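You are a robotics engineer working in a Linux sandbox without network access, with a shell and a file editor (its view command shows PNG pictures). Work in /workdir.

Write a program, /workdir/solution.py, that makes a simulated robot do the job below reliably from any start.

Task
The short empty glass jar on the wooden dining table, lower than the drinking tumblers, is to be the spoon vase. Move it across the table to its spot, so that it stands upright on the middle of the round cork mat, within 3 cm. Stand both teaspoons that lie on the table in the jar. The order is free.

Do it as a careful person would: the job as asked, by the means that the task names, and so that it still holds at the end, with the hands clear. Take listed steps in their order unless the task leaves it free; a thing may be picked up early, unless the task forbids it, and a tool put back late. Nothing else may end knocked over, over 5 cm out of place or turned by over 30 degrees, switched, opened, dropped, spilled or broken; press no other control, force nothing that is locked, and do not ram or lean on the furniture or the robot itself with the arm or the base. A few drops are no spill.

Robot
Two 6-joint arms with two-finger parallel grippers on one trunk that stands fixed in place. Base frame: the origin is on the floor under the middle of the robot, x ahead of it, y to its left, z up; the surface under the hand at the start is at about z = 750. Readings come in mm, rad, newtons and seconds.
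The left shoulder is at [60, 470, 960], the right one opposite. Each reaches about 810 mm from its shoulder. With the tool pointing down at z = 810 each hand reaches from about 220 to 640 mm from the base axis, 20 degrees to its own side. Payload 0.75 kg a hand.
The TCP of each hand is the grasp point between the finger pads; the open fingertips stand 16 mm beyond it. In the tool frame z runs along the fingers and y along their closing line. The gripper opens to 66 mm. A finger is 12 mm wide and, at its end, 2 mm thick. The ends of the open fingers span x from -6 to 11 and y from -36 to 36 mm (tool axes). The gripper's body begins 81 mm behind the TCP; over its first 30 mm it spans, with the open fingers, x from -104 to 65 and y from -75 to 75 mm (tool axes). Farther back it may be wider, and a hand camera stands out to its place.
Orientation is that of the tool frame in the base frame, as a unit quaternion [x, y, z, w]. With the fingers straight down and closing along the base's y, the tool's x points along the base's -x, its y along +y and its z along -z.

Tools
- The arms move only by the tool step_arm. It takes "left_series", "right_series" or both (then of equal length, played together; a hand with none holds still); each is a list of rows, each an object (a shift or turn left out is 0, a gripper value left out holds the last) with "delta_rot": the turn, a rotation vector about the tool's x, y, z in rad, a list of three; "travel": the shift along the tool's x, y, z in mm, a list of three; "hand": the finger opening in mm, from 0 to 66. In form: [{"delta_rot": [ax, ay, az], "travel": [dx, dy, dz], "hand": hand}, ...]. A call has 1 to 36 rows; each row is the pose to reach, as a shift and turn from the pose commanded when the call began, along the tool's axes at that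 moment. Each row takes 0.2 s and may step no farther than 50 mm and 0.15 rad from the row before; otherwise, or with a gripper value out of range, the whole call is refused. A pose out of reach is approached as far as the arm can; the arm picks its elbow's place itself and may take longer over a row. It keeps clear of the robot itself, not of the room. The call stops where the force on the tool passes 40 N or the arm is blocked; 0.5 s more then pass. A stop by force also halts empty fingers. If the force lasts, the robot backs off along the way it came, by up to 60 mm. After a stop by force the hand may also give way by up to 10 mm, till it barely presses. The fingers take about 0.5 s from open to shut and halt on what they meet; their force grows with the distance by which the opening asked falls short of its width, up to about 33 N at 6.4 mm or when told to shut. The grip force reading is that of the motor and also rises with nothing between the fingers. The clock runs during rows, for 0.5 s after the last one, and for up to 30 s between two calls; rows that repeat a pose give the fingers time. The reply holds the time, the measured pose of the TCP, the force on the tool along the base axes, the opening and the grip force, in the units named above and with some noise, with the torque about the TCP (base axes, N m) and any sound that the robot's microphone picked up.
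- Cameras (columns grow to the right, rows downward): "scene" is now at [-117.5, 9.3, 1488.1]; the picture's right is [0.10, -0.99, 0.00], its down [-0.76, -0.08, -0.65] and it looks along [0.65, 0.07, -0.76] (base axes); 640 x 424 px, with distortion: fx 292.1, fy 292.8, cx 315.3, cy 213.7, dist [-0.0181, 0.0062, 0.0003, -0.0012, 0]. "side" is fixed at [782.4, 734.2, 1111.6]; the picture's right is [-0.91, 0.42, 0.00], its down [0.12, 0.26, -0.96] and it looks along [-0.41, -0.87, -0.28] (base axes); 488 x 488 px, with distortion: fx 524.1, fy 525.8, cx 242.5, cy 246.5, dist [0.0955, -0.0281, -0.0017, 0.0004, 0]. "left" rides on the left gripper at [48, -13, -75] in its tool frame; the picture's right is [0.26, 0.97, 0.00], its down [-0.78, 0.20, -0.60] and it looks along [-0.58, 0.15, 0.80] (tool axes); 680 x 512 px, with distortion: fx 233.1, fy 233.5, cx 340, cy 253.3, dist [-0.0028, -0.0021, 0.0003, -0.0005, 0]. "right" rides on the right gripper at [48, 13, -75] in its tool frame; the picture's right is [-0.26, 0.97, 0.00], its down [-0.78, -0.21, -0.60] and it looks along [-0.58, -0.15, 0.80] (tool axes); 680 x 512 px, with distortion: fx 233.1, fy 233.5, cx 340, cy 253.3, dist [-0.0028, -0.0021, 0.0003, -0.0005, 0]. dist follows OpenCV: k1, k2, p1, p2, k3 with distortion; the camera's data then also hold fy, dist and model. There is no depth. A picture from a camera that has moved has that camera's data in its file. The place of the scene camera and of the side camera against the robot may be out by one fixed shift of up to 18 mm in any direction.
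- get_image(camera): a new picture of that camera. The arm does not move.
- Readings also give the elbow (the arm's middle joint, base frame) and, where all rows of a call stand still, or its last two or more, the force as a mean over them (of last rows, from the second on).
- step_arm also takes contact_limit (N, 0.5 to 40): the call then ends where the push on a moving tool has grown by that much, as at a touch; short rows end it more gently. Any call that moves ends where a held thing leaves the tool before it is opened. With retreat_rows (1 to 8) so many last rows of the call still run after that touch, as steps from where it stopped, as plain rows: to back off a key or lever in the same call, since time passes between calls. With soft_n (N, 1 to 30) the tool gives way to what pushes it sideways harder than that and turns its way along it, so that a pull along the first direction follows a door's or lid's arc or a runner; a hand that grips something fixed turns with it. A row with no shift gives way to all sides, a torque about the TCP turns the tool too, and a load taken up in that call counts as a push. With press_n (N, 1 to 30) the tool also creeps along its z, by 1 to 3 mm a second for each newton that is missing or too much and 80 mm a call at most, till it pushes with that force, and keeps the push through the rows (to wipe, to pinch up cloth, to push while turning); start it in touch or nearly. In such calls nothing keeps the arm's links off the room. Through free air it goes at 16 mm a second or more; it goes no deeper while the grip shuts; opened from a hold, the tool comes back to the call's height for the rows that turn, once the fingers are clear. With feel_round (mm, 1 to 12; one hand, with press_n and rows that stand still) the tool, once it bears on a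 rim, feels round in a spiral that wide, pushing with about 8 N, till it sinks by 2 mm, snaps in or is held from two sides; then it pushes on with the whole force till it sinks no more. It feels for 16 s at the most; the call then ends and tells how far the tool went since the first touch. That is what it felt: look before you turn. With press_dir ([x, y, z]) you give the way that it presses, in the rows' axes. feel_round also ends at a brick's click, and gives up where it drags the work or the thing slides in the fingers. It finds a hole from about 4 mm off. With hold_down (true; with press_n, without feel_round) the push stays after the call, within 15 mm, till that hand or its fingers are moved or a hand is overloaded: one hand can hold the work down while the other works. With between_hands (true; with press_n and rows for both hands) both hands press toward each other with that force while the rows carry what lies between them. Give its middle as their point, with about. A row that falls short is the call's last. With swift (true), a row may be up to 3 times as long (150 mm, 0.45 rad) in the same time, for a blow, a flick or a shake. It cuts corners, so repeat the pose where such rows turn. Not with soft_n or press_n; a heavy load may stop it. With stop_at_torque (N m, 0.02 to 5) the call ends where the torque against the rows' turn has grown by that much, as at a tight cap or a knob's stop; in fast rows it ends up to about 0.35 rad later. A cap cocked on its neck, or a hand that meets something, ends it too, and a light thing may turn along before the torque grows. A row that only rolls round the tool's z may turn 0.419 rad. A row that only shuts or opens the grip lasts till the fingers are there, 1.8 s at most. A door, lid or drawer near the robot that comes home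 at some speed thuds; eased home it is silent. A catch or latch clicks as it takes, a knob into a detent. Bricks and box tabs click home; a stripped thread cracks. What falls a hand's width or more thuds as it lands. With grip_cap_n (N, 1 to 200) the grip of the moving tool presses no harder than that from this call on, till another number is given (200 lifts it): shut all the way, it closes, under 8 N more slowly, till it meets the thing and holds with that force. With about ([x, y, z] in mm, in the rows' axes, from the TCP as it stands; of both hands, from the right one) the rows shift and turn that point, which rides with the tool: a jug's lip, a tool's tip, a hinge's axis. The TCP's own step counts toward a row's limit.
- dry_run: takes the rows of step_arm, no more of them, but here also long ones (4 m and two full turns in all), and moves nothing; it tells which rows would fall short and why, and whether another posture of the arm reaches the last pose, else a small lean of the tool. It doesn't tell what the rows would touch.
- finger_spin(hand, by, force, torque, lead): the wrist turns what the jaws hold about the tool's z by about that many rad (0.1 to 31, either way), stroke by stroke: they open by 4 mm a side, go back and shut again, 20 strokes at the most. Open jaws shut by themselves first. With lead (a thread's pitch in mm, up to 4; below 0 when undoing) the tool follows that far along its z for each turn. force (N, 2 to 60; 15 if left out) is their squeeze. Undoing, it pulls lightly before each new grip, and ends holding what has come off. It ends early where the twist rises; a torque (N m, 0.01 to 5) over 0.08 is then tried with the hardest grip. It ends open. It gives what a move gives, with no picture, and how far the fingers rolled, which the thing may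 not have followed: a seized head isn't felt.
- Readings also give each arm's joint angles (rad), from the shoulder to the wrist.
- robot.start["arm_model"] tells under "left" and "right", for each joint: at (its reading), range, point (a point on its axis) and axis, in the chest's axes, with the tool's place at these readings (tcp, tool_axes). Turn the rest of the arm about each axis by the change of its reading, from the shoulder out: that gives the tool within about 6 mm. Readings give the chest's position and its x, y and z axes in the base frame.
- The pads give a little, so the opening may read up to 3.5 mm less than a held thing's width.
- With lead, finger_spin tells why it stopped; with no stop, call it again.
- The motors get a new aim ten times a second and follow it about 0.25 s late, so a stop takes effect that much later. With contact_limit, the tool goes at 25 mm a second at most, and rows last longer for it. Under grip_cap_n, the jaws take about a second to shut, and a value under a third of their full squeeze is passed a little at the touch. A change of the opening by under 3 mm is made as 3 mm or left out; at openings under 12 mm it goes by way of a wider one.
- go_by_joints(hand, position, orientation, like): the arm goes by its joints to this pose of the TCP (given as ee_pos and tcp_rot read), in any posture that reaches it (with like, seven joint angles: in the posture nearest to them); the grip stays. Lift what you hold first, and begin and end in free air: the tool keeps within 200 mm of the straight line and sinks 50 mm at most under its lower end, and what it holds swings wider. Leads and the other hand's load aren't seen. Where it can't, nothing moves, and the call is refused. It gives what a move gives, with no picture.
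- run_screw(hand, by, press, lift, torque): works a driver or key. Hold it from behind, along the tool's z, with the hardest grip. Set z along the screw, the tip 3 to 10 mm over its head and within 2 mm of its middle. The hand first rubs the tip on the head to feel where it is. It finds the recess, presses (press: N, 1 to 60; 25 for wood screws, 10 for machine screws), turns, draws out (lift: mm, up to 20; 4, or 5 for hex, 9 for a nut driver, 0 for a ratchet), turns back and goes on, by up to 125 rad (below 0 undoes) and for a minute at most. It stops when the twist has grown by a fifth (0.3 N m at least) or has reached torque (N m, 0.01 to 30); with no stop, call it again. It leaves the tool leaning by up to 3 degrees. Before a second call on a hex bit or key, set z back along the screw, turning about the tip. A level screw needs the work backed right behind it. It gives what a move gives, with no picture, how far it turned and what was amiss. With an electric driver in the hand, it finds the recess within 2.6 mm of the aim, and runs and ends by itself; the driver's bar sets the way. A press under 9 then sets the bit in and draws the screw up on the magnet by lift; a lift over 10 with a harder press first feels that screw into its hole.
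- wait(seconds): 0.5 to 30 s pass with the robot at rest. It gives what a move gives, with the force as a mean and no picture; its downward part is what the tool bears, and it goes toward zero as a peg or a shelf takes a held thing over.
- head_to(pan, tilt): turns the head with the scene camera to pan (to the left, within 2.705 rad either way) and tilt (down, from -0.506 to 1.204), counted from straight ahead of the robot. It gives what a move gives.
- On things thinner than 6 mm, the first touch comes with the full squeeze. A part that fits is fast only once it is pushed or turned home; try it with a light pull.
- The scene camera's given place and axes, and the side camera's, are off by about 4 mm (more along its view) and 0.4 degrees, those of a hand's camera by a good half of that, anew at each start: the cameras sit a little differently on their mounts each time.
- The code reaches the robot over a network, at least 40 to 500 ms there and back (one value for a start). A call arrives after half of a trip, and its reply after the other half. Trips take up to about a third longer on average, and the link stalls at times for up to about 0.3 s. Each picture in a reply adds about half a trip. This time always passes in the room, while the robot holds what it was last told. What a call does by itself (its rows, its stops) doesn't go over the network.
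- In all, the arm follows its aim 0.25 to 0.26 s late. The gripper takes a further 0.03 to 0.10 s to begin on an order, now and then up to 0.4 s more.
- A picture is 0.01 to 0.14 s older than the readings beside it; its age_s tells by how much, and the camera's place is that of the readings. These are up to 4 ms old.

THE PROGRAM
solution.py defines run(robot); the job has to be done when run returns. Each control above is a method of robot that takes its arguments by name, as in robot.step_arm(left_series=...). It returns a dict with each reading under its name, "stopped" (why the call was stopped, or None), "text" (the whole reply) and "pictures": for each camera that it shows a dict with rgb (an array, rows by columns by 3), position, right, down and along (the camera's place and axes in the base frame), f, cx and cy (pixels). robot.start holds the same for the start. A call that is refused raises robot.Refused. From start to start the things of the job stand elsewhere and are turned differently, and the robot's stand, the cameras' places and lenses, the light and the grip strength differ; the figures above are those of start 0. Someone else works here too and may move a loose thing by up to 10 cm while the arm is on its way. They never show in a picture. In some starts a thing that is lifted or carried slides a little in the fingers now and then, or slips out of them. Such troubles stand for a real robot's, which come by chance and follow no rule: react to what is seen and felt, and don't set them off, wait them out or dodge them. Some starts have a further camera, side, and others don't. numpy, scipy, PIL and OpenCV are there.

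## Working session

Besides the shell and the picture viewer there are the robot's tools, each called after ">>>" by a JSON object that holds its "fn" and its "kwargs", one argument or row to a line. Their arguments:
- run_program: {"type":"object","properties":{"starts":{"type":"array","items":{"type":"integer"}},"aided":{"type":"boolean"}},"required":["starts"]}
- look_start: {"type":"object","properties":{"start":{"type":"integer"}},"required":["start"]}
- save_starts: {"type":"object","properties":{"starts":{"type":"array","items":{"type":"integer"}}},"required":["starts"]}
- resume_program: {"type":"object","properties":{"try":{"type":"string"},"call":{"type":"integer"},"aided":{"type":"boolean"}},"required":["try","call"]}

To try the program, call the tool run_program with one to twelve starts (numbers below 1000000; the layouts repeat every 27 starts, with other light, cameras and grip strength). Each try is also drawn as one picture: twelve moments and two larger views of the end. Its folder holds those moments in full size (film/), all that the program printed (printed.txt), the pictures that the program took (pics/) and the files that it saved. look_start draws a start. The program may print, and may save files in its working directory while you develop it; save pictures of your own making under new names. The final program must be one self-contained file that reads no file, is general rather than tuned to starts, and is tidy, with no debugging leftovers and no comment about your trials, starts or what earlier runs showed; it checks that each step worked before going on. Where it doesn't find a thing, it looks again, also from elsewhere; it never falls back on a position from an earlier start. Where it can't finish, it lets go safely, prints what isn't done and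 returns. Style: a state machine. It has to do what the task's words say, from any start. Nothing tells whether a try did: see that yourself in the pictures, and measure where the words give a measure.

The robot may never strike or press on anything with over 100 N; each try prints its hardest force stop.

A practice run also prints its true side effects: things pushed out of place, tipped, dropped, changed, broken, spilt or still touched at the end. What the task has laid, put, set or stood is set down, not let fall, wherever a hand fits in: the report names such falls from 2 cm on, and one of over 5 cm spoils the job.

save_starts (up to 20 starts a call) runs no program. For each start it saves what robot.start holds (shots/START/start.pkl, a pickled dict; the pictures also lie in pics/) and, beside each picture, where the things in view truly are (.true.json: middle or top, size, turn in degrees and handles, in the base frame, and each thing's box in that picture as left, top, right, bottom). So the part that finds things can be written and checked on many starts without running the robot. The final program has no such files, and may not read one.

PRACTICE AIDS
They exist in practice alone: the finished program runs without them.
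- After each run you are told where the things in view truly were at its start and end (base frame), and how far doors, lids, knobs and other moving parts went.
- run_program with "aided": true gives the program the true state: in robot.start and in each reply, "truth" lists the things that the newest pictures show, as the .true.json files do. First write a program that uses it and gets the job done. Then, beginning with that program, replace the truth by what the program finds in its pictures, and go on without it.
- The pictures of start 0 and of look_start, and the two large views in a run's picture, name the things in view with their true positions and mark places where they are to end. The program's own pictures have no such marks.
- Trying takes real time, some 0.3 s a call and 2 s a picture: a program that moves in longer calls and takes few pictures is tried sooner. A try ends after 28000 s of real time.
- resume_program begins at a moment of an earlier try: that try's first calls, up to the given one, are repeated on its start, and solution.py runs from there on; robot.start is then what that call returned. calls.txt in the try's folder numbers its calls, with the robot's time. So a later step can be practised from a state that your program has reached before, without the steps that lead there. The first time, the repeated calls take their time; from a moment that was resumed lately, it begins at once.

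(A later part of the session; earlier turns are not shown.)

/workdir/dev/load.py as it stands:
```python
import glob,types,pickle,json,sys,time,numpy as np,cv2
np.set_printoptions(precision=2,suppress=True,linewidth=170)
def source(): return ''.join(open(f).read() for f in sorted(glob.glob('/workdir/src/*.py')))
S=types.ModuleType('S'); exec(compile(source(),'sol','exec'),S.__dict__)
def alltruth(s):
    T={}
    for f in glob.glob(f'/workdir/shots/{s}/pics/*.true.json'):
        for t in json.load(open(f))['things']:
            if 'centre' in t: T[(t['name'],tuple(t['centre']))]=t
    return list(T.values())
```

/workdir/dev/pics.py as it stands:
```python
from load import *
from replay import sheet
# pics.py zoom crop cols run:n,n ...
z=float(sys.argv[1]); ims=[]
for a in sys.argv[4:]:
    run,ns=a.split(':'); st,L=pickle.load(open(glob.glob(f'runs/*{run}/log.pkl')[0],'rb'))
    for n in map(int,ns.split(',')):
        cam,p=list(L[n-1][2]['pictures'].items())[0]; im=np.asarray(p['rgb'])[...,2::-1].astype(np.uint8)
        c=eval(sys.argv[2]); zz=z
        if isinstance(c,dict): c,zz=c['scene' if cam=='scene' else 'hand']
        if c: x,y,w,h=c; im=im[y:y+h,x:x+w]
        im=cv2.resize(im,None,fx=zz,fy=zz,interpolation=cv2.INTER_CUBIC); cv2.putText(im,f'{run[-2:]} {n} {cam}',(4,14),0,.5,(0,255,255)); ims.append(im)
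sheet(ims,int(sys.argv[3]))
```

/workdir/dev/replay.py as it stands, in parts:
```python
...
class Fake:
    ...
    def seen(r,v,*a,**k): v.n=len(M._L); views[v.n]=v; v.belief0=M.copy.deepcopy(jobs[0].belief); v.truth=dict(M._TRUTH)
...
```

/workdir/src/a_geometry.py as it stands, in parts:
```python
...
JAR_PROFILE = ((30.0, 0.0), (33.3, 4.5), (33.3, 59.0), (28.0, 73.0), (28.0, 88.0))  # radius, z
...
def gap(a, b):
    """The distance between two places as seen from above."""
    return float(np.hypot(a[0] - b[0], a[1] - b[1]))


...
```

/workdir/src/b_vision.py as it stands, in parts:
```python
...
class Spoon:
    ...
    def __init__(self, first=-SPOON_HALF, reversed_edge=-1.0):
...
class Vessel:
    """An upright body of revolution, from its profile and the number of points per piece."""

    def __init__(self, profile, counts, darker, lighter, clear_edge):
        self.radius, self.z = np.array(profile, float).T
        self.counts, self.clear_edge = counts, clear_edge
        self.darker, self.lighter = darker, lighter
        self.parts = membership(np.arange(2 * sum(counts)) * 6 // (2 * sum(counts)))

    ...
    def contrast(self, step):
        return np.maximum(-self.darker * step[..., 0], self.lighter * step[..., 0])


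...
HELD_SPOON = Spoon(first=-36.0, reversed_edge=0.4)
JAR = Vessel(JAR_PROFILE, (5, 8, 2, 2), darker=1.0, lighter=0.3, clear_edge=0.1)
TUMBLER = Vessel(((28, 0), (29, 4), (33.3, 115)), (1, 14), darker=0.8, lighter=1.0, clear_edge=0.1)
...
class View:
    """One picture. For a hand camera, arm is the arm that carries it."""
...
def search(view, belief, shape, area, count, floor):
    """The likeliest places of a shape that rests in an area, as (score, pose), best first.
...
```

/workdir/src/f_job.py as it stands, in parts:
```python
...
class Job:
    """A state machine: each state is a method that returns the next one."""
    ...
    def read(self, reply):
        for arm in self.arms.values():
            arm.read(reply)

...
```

View /workdir/v/a.jpg

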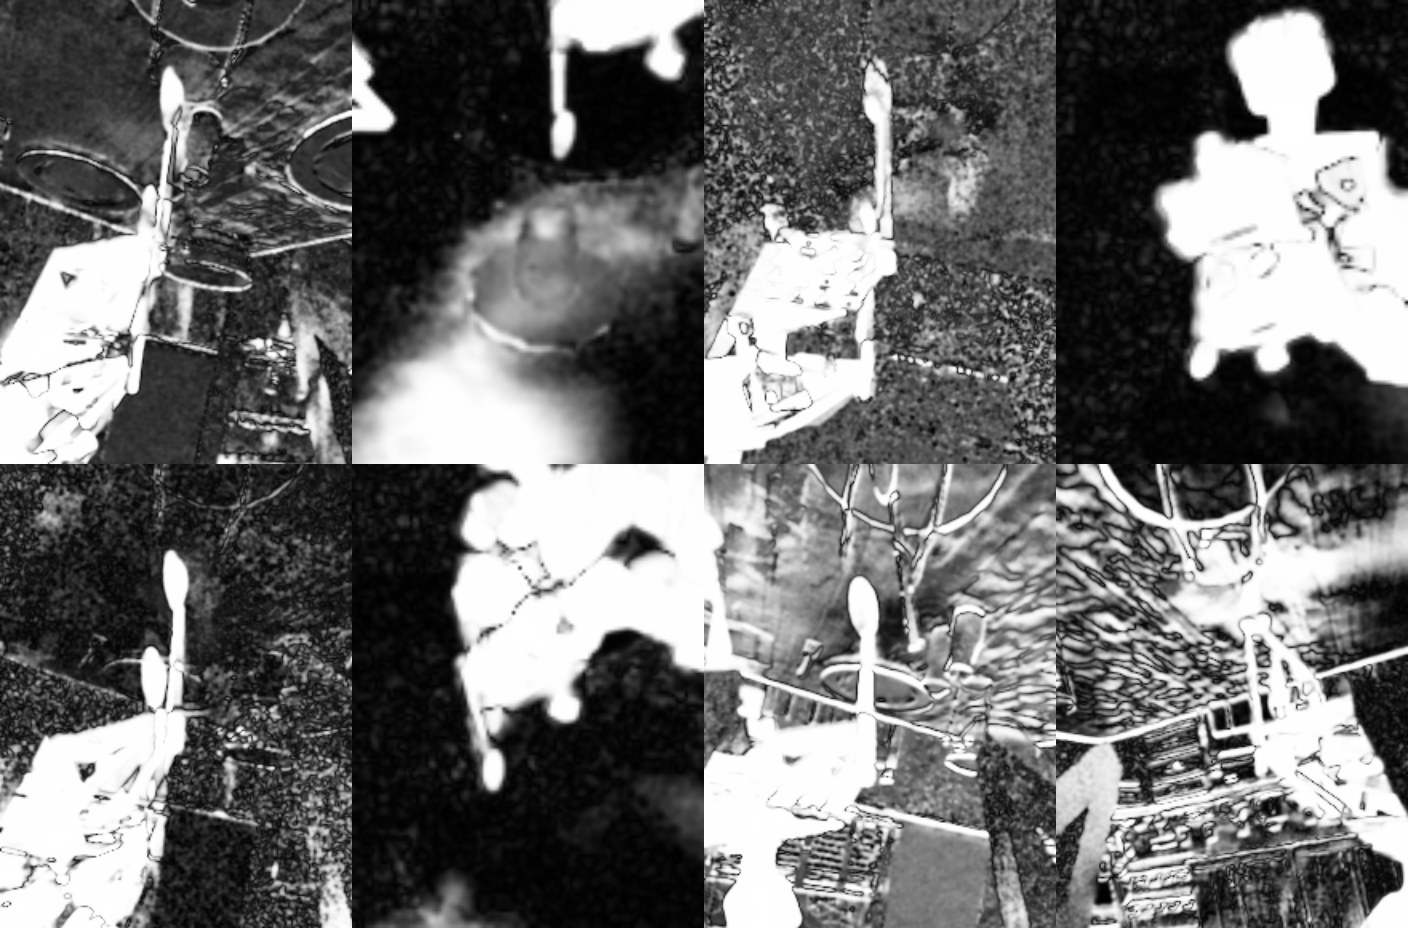

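```bash
cd /workdir && python3 - <<'E'
import sys; sys.path.insert(0,'dev')
from load import *
for r in ('010_start27','010_start29','010_start30','010_start32'):
    st,L=pickle.load(open(f'runs/{r}/log.pkl','rb'))
    print(r,[(i+1,x[1]['camera'][0]) for i,x in enumerate(L[:50]) if x[0]=='get_image'])
E
python3 dev/pics.py 1.15 "None" 2 010_start29:22,25 010_start30:22,25 2>&1 | tail -1
```

```text
010_start27 [(6, 's'), (8, 'l'), (10, 'l'), (12, 'l'), (15, 'r'), (17, 'r'), (19, 'r'), (21, 's'), (24, 'r'), (27, 'r'), (29, 'r'), (31, 'r'), (40, 'l')]
010_start29 [(6, 's'), (8, 'l'), (10, 'l'), (12, 'l'), (15, 'r'), (17, 'r'), (19, 'r'), (21, 's'), (24, 'r'), (27, 'r'), (29, 'r'), (31, 'r'), (41, 'l'), (50, 'l')]
010_start30 [(6, 's'), (8, 'l'), (10, 'l'), (12, 'l'), (15, 'r'), (17, 'r'), (19, 'r'), (21, 's'), (24, 'r'), (27, 'r'), (29, 'r'), (31, 'r'), (39, 'l'), (47, 'l'), (50, 's')]
010_start32 [(6, 's'), (8, 'l'), (10, 'l'), (12, 'l'), (15, 'r'), (17, 'r'), (19, 'r'), (21, 's'), (24, 'r'), (27, 'r'), (29, 'r'), (35, 's'), (38, 'r'), (41, 'r'), (43, 'r'), (45, 'r')]
IndexError: list index out of range
```

```bash
cd /workdir && python3 dev/pics.py 1 "{'hand':((0,0,680,400),1.05),'scene':((200,60,340,200),2.1)}" 2 010_start29:21,24 010_start30:21,24 010_start27:21,24
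```

```text
(no output)
```

View /workdir/v/a.jpg

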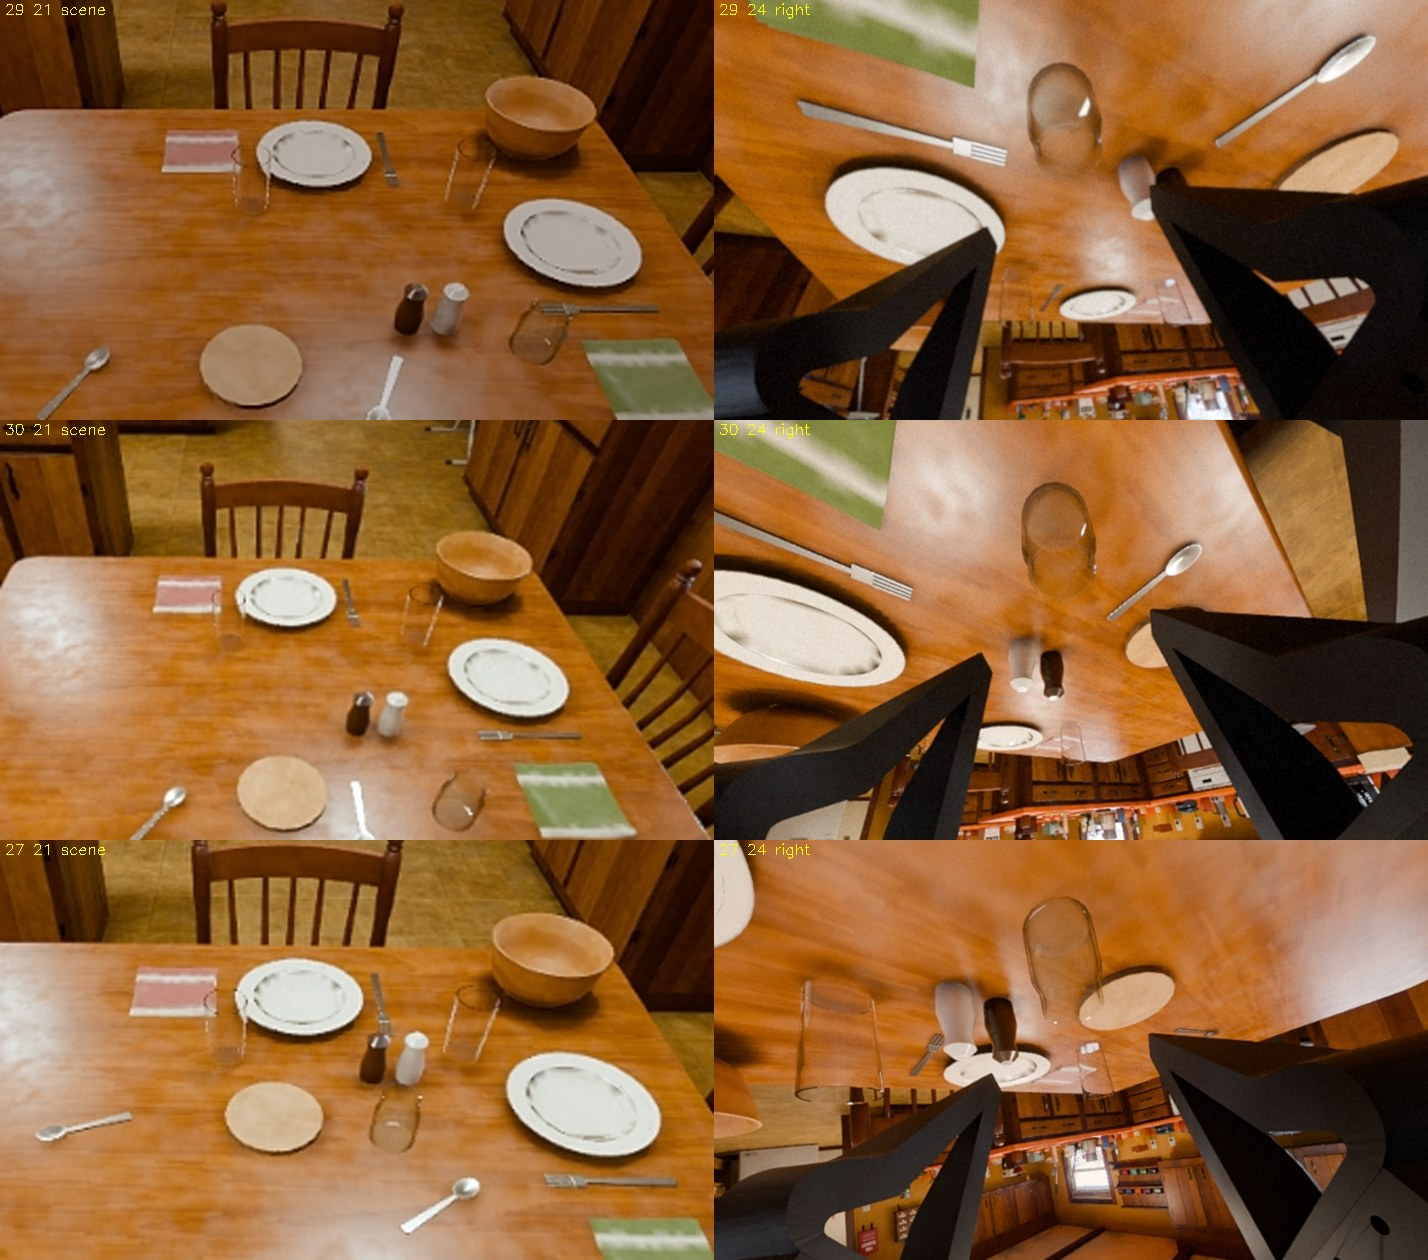

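```bash
cd /workdir && python3 - <<'E'
p='src/b_vision.py'; s=open(p).read()
s=s.replace('''    def __init__(self, profile, counts, darker, lighter, clear_edge):
        self.radius, self.z = np.array(profile, float).T
        self.counts, self.clear_edge = counts, clear_edge
        self.darker, self.lighter = darker, lighter
''','''    def __init__(self, profile, counts, clear_edge, darker=0.0, lighter=0.0, greyer=0.0):
        self.radius, self.z = np.array(profile, float).T
        self.counts, self.clear_edge = counts, clear_edge
        self.darker, self.lighter, self.greyer = darker, lighter, greyer
''')
s=s.replace("        return np.maximum(-self.darker * step[..., 0], self.lighter * step[..., 0])\n",
"        light, steel = step[..., 0], step[..., 1]\n        return np.maximum(-self.darker * light, self.lighter * light + self.greyer * steel)\n")
a=s.index("JAR = Vessel"); b=s.index("\n\n\n# ---",a)
s=s[:a]+'''JAR = Vessel(JAR_PROFILE, (5, 8, 2, 2), clear_edge=0.1, darker=1.0, lighter=0.3)
TUMBLER = Vessel(((28, 0), (29, 4), (33.3, 115)), (1, 14), clear_edge=0.1, darker=0.8, lighter=1.0)
SHAKER = Vessel(((18, 0), (19, 4), (22, 35), (16, 66), (18, 77)), (3, 4, 4, 1), clear_edge=0.2,
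                darker=1.0, greyer=1.0)'''+s[b:]
open(p,'w').write(s)
E
cat > dev/t_by.py <<'E'
from load import *
class R:
    class Refused(Exception): pass
shape=eval(sys.argv[3]); out=[]
for s in range(int(sys.argv[1]),int(sys.argv[2])):
    R.start=pickle.load(open(f'shots/{s}/start.pkl','rb')); T=alltruth(s); j=S.Job(R)
    v=S.View(R.start['pictures']['scene'],j.arms,'scene'); nap=[t for t in T if t['name']=='napkin'][0]['centre']
    true=[t['centre'] for t in T if 'shaker' in t['name']] if len(shape.z)>3 else [np.add(nap,(400,580,0)),np.add(nap,(420,180,0))]
    f=S.search(v,j.belief,shape,((230,950),(-620,560)),4,S.bare_table)
    print(s,len(true),*[f"{sc:.2f}"+('T' if any(S.gap(t,p[:,3])<30 for t in true) else f'@{p[0,3]:.0f},{p[1,3]:.0f}') for sc,p in f])
E
python3 dev/t_by.py 0 27 S.SHAKER > /tmp/a & python3 dev/t_by.py 0 27 S.TUMBLER > /tmp/b; wait; paste /tmp/a /tmp/b
```

```text
Traceback (most recent call last):
  File "/workdir/dev/t_by.py", line 7, in <module>
    v=S.View(R.start['pictures']['scene'],j.arms,'scene'); nap=[t for t in T if t['name']=='napkin'][0]['centre']
                                                               ~~~~~~~~~~~~~~~~~~~~~~~~~~~~~~~~~~~~~^^^
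IndexError: list index out of range
Traceback (most recent call last):
  File "/workdir/dev/t_by.py", line 7, in <module>
    v=S.View(R.start['pictures']['scene'],j.arms,'scene'); nap=[t for t in T if t['name']=='napkin'][0]['centre']
                                                               ~~~~~~~~~~~~~~~~~~~~~~~~~~~~~~~~~~~~~^^^
IndexError: list index out of range
```

```bash
cd /workdir && sed -i "s/nap=\[t for t in T if t\['name'\]=='napkin'\]\[0\]\['centre'\]/nap=([t['centre'] for t in T if t['name']=='napkin']+[(385,-560,0)])[0]/; s/<30 for t in true/<(30 if len(shape.z)>3 else 60) for t in true/" dev/t_by.py; python3 dev/t_by.py 0 27 S.SHAKER > /tmp/a & python3 dev/t_by.py 0 27 S.TUMBLER > /tmp/b; wait; paste /tmp/a /tmp/b
```

```text
0 0 0.76@733,-206 0.65@697,-439 0.63@813,-450 0.56@667,61	0 2 0.47@607,9 0.46@578,-220 0.46@718,-455 0.46@744,-220
1 0 0.79@771,-228 0.66@772,-287 0.59@744,-219 0.54@694,226	1 2 0.52@664,-299 0.52@733,-264 0.49@723,-326 0.46@695,177
2 2 0.83T 0.59T 0.53T 0.43@587,-44	2 2 0.65@865,-423 0.58@657,565 0.56@891,-434 0.55T
3 2 0.82T 0.63T 0.58T 0.50@589,94	3 2 0.49T 0.48@353,-328 0.45@567,41 0.44@546,-252
4 2 0.81T 0.67@658,-27 0.56T 0.53@719,-612	4 2 0.57@631,18 0.54T 0.51T 0.50@652,-600
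5 0 0.76@776,-262 0.71@776,-201 0.53@656,143 0.52@686,30	5 2 0.59T 0.52@754,-242 0.52@760,-205 0.45@859,-606
6 2 0.80T 0.68T 0.54T 0.47@730,-608	6 2 0.54T 0.52@378,-348 0.50@573,-313 0.45T
7 0 0.80@620,-117 0.56@662,94 0.56@590,-112 0.54@756,-340	7 2 0.59@249,194 0.56@239,-293 0.49@269,399 0.49@232,-362
8 0 0.75@711,-214 0.65@649,32 0.65@709,-275 0.53@669,105	8 2 0.54@611,77 0.53@650,192 0.53@630,143 0.50@710,16
9 0 0.77@776,-283 0.71@775,-221 0.58@666,-19 0.51@772,-388	9 2 0.64@728,-420 0.61@762,-266 0.60@776,-233 0.57@700,-467
10 2 0.81T 0.71T 0.61@540,-33 0.55@622,-291	10 2 0.67@515,69 0.62T 0.56@523,10 0.48T
11 0 0.74@758,-223 0.67@758,-284 0.47@721,-406 0.43@652,8	11 2 0.53@743,-268 0.48@755,-234 0.47@629,-353 0.47@709,-390
12 2 0.80T 0.67T 0.59@555,-266 0.48@603,-19	12 2 0.55@340,-333 0.46T 0.43T 0.43@536,-308
13 2 0.87T 0.71@690,14 0.55T 0.52T	13 2 0.49@652,60 0.47@239,340 0.46T 0.46@235,174
14 0 0.75@728,-214 0.68@728,-272 0.55@706,-205 0.49@676,166	14 2 0.60T 0.55T 0.50@874,-390 0.47@632,106
15 0 0.75@767,-158 0.68@769,-219 0.56@601,-27 0.53@624,37	15 2 0.58T 0.56T 0.55@746,-201 0.51T
16 1 0.84T 0.62@715,12 0.61@845,-440 0.60T	16 2 0.52@681,55 0.51@609,-215 0.48@710,58 0.43@433,-287
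17 2 0.82T 0.69@634,24 0.69T 0.57@643,101	17 2 0.56@472,557 0.52@508,551 0.51@620,-292 0.51@650,-265
18 0 0.77@742,-157 0.71@742,-215 0.46@669,119 0.42@838,-578	18 2 0.71T 0.58T 0.52T 0.49@708,-197
19 2 0.75T 0.74T 0.65@541,-79 0.46@540,78	19 2 0.65@531,-38 0.62@523,23 0.51@662,-230 0.49@559,-36
20 0 0.74@761,-165 0.58@601,174 0.50@660,82 0.50@760,-221	20 2 0.53@589,120 0.48@741,-173 0.48@741,-206 0.41@559,124
21 2 0.83T 0.65@545,44 0.58T 0.54T	21 2 0.66@667,564 0.52T 0.49T 0.47@560,59
22 2 0.85T 0.62@673,4 0.55T 0.54T	22 2 0.73T 0.56T 0.50@382,-319 0.44@699,-6
23 2 0.76T 0.68T 0.60@576,102 0.60@582,-62	23 2 0.67@585,-591 0.59@552,-566 0.56@500,99 0.54@578,-51
24 0 0.77@657,-201 0.67@658,-263 0.60@685,184 0.58@636,-195	24 2 0.63T 0.54T 0.53T 0.46@623,-239
25 1 0.84T 0.57T 0.52@545,86 0.52@753,-412	25 2 0.48@504,-294 0.46@455,-325 0.46@427,-314 0.41@695,-412
26 2 0.75T 0.63@649,82 0.60@690,-486 0.58T	26 2 0.54@615,564 0.50@673,-429 0.47@557,-246 0.46@716,-448
```

```bash
cd /workdir && cat > dev/t_by.py <<'E'
from load import *
class R:
    class Refused(Exception): pass
shape=eval(sys.argv[1]); seen=set()
for f in sorted(glob.glob(f'runs/{sys.argv[2]}/log.pkl'))[::-1]:
    s=f.split('start')[1].split('/')[0]
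    if s in seen: continue
    st,L=pickle.load(open(f,'rb')); P=[r for n,k,r in L if n=='get_image' and k['camera']=='scene' and r['left_ee_pos'][1]>500 and r['right_ee_pos'][1]<-500]
    if not P: continue
    seen.add(s); R.start=st; j=S.Job(R); v=S.View(P[0]['pictures']['scene'],j.arms,'scene')
    T=[t for t in P[0].get('truth',[]) if 'centre' in t]
    true=[t['centre'] for t in T if ('shaker' if len(shape.z)>3 else 'tumbler') in t['name']]
    f=S.search(v,j.belief,shape,((230,950),(-620,560)),5,S.bare_table)
    print(s,len(true),*[f"{sc:.2f}"+('T' if any(S.gap(t,p[:,3])<25 for t in true) else f'@{p[0,3]:.0f},{p[1,3]:.0f}') for sc,p in f])
E
python3 dev/t_by.py S.SHAKER '0*' > /tmp/a & python3 dev/t_by.py S.TUMBLER '0*' > /tmp/b; wait; paste /tmp/a /tmp/b
```

```text
Traceback (most recent call last):
  File "/workdir/dev/t_by.py", line 8, in <module>
    st,L=pickle.load(open(f,'rb')); P=[r for n,k,r in L if n=='get_image' and k['camera']=='scene' and r['left_ee_pos'][1]>500 and r['right_ee_pos'][1]<-500]
                                                                                                       ~^^^^^^^^^^^^^^^
KeyError: 'left_ee_pos'
Traceback (most recent call last):
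  File "/workdir/dev/t_by.py", line 8, in <module>
    st,L=pickle.load(open(f,'rb')); P=[r for n,k,r in L if n=='get_image' and k['camera']=='scene' and r['left_ee_pos'][1]>500 and r['right_ee_pos'][1]<-500]
                                                                                                       ~^^^^^^^^^^^^^^^
KeyError: 'left_ee_pos'
```

```bash
cd /workdir && python3 - <<'E'
s=open('dev/t_by.py').read()
s=s.replace("P=[r for n,k,r in L if n=='get_image' and k['camera']=='scene' and r['left_ee_pos'][1]>500 and r['right_ee_pos'][1]<-500]","P=[r for (_,_,q),(n,k,r) in zip(L,L[1:]) if n=='get_image' and k['camera']=='scene' and 'left_ee_pos' in q and q['left_ee_pos'][1]>500 and q['right_ee_pos'][1]<-500]")
open('dev/t_by.py','w').write(s)
E
python3 dev/t_by.py S.SHAKER '0*' > /tmp/a & python3 dev/t_by.py S.TUMBLER '0*' > /tmp/b; wait; paste /tmp/a /tmp/b
```

```text
32 0 0.75@770,-265 0.73@770,-205 0.44@797,-271 0.41@798,-212 0.40@867,-222	32 0 0.58@740,-244 0.57@777,-218 0.50@766,-252 0.49@576,566 0.42@760,36
30 0 0.84@567,-211 0.63@569,-272 0.54@541,-202 0.44@545,-263 0.43@594,-282	30 0 0.49@809,-363 0.49@849,-385 0.47@355,-327 0.46@547,-251 0.46@569,-222
29 0 0.86@526,-256 0.55@503,-247 0.49@529,-317 0.44@698,564 0.41@501,-305	29 0 0.88@665,562 0.71@639,544 0.70@828,-409 0.62@426,555 0.61@807,-399
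27 0 0.75@722,-212 0.74@719,-271 0.44@795,-233 0.42@741,-278 0.39@894,-8	27 0 0.63@795,-385 0.63@761,-364 0.52@693,-252 0.51@830,-398 0.47@705,-219
5 0 0.77@775,-262 0.70@775,-200 0.44@748,-194 0.41@830,-277 0.40@797,-206	5 0 0.61@784,-357 0.55@771,-211 0.53@740,-239 0.50@766,-247 0.48@573,566
1 0 0.80@772,-227 0.67@771,-285 0.53@751,-219 0.50@751,-278 0.43@256,365	1 0 0.59@868,-377 0.56@902,-396 0.55@678,564 0.53@929,-405 0.53@733,-261Traceback (most recent call last):
  File "/workdir/dev/t_by.py", line 8, in <module>
    st,L=pickle.load(open(f,'rb')); P=[r for (_,_,q),(n,k,r) in zip(L,L[1:]) if n=='get_image' and k['camera']=='scene' and 'left_ee_pos' in q and q['left_ee_pos'][1]>500 and q['right_ee_pos'][1]<-500]
    ^^^^
ValueError: too many values to unpack (expected 2)
Traceback (most recent call last):
  File "/workdir/dev/t_by.py", line 8, in <module>
    st,L=pickle.load(open(f,'rb')); P=[r for (_,_,q),(n,k,r) in zip(L,L[1:]) if n=='get_image' and k['camera']=='scene' and 'left_ee_pos' in q and q['left_ee_pos'][1]>500 and q['right_ee_pos'][1]<-500]
    ^^^^
ValueError: too many values to unpack (expected 2)
```

```bash
cd /workdir && sed -i "s/glob.glob(f'runs\/{sys.argv\[2\]}\/log.pkl')/[f for f in glob.glob(f'runs\/{sys.argv[2]}\/log.pkl') if f>'runs\/008']/" dev/t_by.py; P="((18, 0), (19, 4), (22, 35), (16, 66), (18, 77)), (3, 4, 4, 1)"; python3 dev/t_by.py "S.Vessel($P,clear_edge=.2,darker=1,greyer=2)" '0*' > /tmp/a & python3 dev/t_by.py "S.Vessel(((18, 0), (19, 4), (22, 35), (16, 66), (18, 77)), (1, 5, 5, 2),clear_edge=.12,greyer=1)" '0*' > /tmp/b; wait; paste /tmp/a /tmp/b
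```

```text
32 0 0.83@769,-265 0.70@770,-204 0.49@797,-271 0.46@896,9 0.43@830,-283	32 0 0.83@770,-265 0.59@748,-258 0.59@800,-275 0.52@756,-204 0.46@832,-280
30 0 0.79@567,-211 0.75@566,-271 0.49@596,-282 0.48@943,2 0.47@541,-202	30 0 0.75@565,-271 0.58@587,-279 0.44@936,1 0.42@625,-228 0.36@911,1
29 0 0.84@526,-256 0.64@529,-317 0.52@503,-247 0.52@699,564 0.45@501,-306	29 0 0.64@523,-313 0.52@693,559 0.48@552,-328 0.36@939,-43 0.33@808,-31
27 0 0.83@719,-271 0.79@722,-213 0.51@797,-234 0.47@741,-278 0.44@895,2	27 0 0.82@718,-271 0.58@781,-230 0.58@741,-279 0.54@720,-214 0.53@692,-263
5 0 0.86@774,-261 0.69@775,-200 0.47@898,12 0.46@827,-277 0.42@781,23	5 0 0.86@771,-261 0.63@794,-266 0.60@760,-200 0.50@825,-277 0.47@890,11
1 0 0.83@772,-227 0.79@770,-285 0.48@751,-218 0.48@794,-293 0.47@744,-278	1 0 0.81@769,-285 0.70@767,-227 0.60@795,-293 0.50@794,-233 0.45@741,-275
```

```bash
cd /workdir && grep -E "#(5[89]|6[0-5]) " runs/010_start30/log.txt | sed 's/  */ /g' | cut -c1-150; echo; for r in 27 29 32; do grep -B4 "touch" runs/010_start$r/log.txt | sed 's/  */ /g' | cut -c1-120 | head -17; done; cat dev/t_fric.py | head -40
```

```text
 130.7 #58 move l [310 172 828] miss [-1. 1.8 -2.9] rot0.7 lag [ 4 -1 1 -3 0 1] w40.0
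 130.7 #59 track left spoon True q1.00 v0.89 at [359.6 139.2 753.6] err [-4.4 -0.8 0.6] yaw 0.3 
 132.1 #60 move l [310 173 789] miss [-1.4 -0. 0.1] rot0.3 lag [ 0 0 2 0 -1 -2] w40.0
 132.1 #61 track left spoon True q1.00 v0.72 at [359.6 139.2 753.6] err [-4.4 -0.8 0.6] yaw 0.4 
 133.2 #62 move l [309 172 777] miss [-0.9 1. -3.7] rot0.5 lag [ -4 -10 2 17 5 -19] w40.0
 134.0 #63 move l [309 172 775] miss [ 0. 0.9 -2.2] rot0.3 lag [ -4 -17 2 27 5 -30] w40.0
 134.8 #64 move l [309 172 775] miss [ 0. 0.9 -4. ] rot0.3 lag [ -4 -29 2 47 10 -52] w40.0
 134.8 #64 touch True [ 0. 0.9 -10.2]
 136.1 #65 grip left 0.0 0.0
 136.1 #65 SETBACK the fingers have not shut on the spoon
 136.1 #65 STATE let_go

 103.2 #45 move r [613 -52 861] miss [1. 1.3 4.4] rot0.5 lag [-3 8 5 2 8 -5] w55.1
 104.4 #46 move r [613 -50 856] miss [ 0.3 -0.5 0.5] rot0.5 lag [-3 5 10 1 -1 -6] w55.1
 105.5 #47 move r [613 -50 855] miss [ 0.6 -0.9 -2.5] rot0.1 lag [-1 1 10 4 5 -5] w55.1
 106.5 #48 move r [614 -49 855] miss [-0.3 -1.6 -4.6] rot0.5 lag [ 5 -4 -2 4 6 1] w55.1
 106.5 #48 touch True [-0.3 -1.6 -1.2]
--
 148.1 #66 track right spoon True q1.00 v0.83 at [ 451.2 -274.8 753.5] err [-0.8 0.2 0.5] yaw -0.3 
 149.7 #67 move r [ 414 -221 771] miss [ 0.1 -1.4 0.8] rot0.4 lag [ 0 3 13 2 0 -2] w40.0
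 150.7 #68 move r [ 416 -220 767] miss [-2. -2.5 0.1] rot0.3 lag [ 3 8 3 4 5 -8] w40.0
 151.8 #69 move r [ 416 -220 767] miss [-2.3 -3.1 -3.9] rot0.7 lag [ 5 0 -6 0 8 -8] w40.3
 151.8 #69 touch True [-2.3 -3.1 -3. ]
--
 180.7 #81 move r [ 413 -221 774] miss [ 1.8 -1.4 1. ] rot0.6 lag [ 6 2 15 -2 0 2] w13.7
 181.8 #82 move r [ 417 -222 770] miss [-2. -0.5 0.1] rot0.3 lag [ 2 4 10 5 2 -1] w13.7
 182.8 #83 move r [ 415 -220 767] miss [-0.7 -1.8 -0.9] rot0.4 lag [ 0 4 -2 1 6 1] w13.7
 183.9 #84 move r [ 415 -220 767] miss [-0.9 -1.8 -3.8] rot0.5 lag [ 6 -4 -4 -11 9 -2] w13.7
 183.9 #84 touch True [-0.9 -1.8 -0.3]
 100.7 #43 move r [436 -15 867] miss [0.1 1.2 2.1] rot0.7 lag [-4 9 -3 5 15 -3] w56.2
 101.7 #44 move r [437 -14 862] miss [-0.3 -0. 1.4] rot0.4 lag [-3 6 1 0 8 -5] w56.2
 102.7 #45 move r [436 -13 856] miss [ 0.2 -0.6 1.6] rot0.2 lag [-3 9 0 -8 5 0] w56.2
 103.7 #46 move r [436 -12 856] miss [ 0.7 -1.4 -3.7] rot0.4 lag [-3 1 -5 -1 12 -4] w56.2
 103.7 #46 touch True [ 0.7 -1.4 -1.2]
--
 138.3 #62 move r [ 441 -231 774] miss [-0.9 0.7 0.1] rot0.2 lag [-4 3 3 4 2 -7] w40.2
 139.3 #63 move r [ 439 -229 770] miss [ 1.3 -1.3 0. ] rot0.3 lag [-2 2 5 -3 4 -4] w40.2
 140.4 #64 move r [ 440 -229 768] miss [ 0.4 -1.3 -2.3] rot0.2 lag [ 5 -2 10 6 12 8] w40.6
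 141.4 #65 move r [ 440 -229 768] miss [ 0.4 -1.2 -3.5] rot0.2 lag [ 7 -9 0 7 19 14] w41.0
 141.4 #65 touch True [ 0.4 -1.2 -1.7]
 133.3 #56 move r [482 4 865] miss [0.7 1.7 1.5] rot0.4 lag [ 2 3 6 4 11 -5] w56.5
 134.6 #57 move r [484 4 860] miss [-1.2 1.7 0.8] rot0.3 lag [ 0 4 8 3 10 -1] w56.5
 135.9 #58 move r [483 6 858] miss [-0.6 0.1 -1.7] rot0.6 lag [-5 -2 9 2 -1 -9] w56.5
 137.1 #59 move r [483 5 858] miss [-0.9 0.5 -4.2] rot0.5 lag [ -8 -11 17 11 -7 -14] w56.5
 137.1 #59 touch True [-0.9 0.5 -3.3]
--
 179.9 #78 move r [ 479 -272 772] miss [ 0.1 -1.8 -0.4] rot0.5 lag [-2 7 10 -1 8 -2] w40.0
 181.1 #79 move r [ 480 -275 769] miss [-1.3 0.9 -0.6] rot0.3 lag [ 1 4 0 2 6 -6] w40.0
 182.5 #80 move r [ 480 -274 765] miss [-1.2 -0.1 -0.2] rot0.4 lag [-4 4 0 -3 3 -1] w40.0
 183.7 #81 move r [ 480 -274 765] miss [-1.2 -0.1 -4. ] rot0.4 lag [-6 -5 0 7 8 -3] w40.0
 183.7 #81 touch True [-1.2 -0.1 -1.2]
--
 219.9 #94 move r [ 482 -274 774] miss [-1.9 0.2 1.2] rot0.5 lag [-3 8 -2 -4 2 -2] w14.0
 221.1 #95 move r [ 480 -273 769] miss [-0. -1.2 1.4] rot0.3 lag [-1 8 -1 -2 1 -4] w14.0
 222.3 #96 move r [ 481 -274 765] miss [-0.5 -0.3 0.1] rot0.4 lag [ 4 6 9 2 5 -1] w14.0
 223.7 #97 move r [ 483 -274 764] miss [-2.7 -0.6 -3.8] rot0.8 lag [ 1 -1 -1 2 5 -1] w14.0
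 223.7 #97 touch True [-2.7 -0.6 0.3]
from load import *
def jac(c,q):
    p=c.forward(q); return np.array([S.difference(c.forward(q+e),p)/1e-5 for e in np.eye(6)*1e-5]).T
D=[]
for run in sorted(glob.glob('runs/00[6-9]*/log.pkl')+glob.glob('runs/0[1-9]*/log.pkl')):
    st,L=pickle.load(open(run,'rb')); aim={}; 
    for n,k,r in L:
        if isinstance(r,str) or n not in('step_arm','go_by_joints'): continue
        h=k.get('hand') or ('left' if 'left_series' in k else 'right'); c=S.Chain(h); q=np.delete(r[h+'_joint angles'],2)
        if n=='go_by_joints': aim[h]=np.delete(k['like'],2)
        else:
            row=k[h+'_series'][-1]
            if 'travel' not in row: continue
            P=c.forward(aim[h])@S.make_pose(row['travel'],S.rotation(row['delta_rot'])); aim[h]=min(c.inverse(P) or [q],key=lambda x:abs(x-q).max())
        if r['stopped']: aim[h]=q; continue
        J=jac(c,q); J[:3]/=1000; tau=J.T@np.r_[r[h+'_contact_force'],r[h+'_torque']]
        D.append(np.r_[q,(q-aim[h])*1000,tau,np.linalg.norm(r[h+'_contact_force']),r[h+'_grip_width']])
D=np.array(D); print(len(D))
for i in range(6):
    x,y=D[:,6+i],D[:,12+i]; p=np.polyfit(x,y,1); print(i,'tau/lag',p*[1000,1],'resid',np.std(y-np.polyval(p,x)).round(2),'tau pct',np.percentile(y,[1,10,90,99]),'lag pct',np.percentile(x,[2,15,85,98]))
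for a in range(25,100,10):
    m=(np.degrees(D[:,2])>=a)&(np.degrees(D[:,2])<a+10)
    if m.any(): print('q3',a,m.sum(),'F med/max',np.median(D[m,18]).round(),D[m,18].max().round())
print()
from scipy.optimize import least_squares
c=S.Chain('right')
A=[np.linalg.pinv(jac(c,d[:6])[:3].T/1000) for d in D]
A3=[np.linalg.inv(jac(c,d[:6])[:3,:3].T/1000) for d in D]
for nm,AA in(('pinv',A),('3',A3)):
    def f(x): return np.array([np.linalg.norm(a@(x[:6]*(d[6:12]/1000-[0,x[6],x[7],0,0,0]))[:a.shape[1]]) for a,d in zip(AA,D)])-D[:,18]
    r=least_squares(f,[80,80,80,10,10,10,.025,.006],loss='soft_l1'); print(nm,r.x*[1,1,1,1,1,1,1000,1000],np.median(abs(r.fun)),r.fun.std())
o=np.argsort(-D[:,18])[:12]
for d in D[o]: print(np.degrees(d[:6]).round(),d[6:12].round(),d[18].round(),d[19])
```

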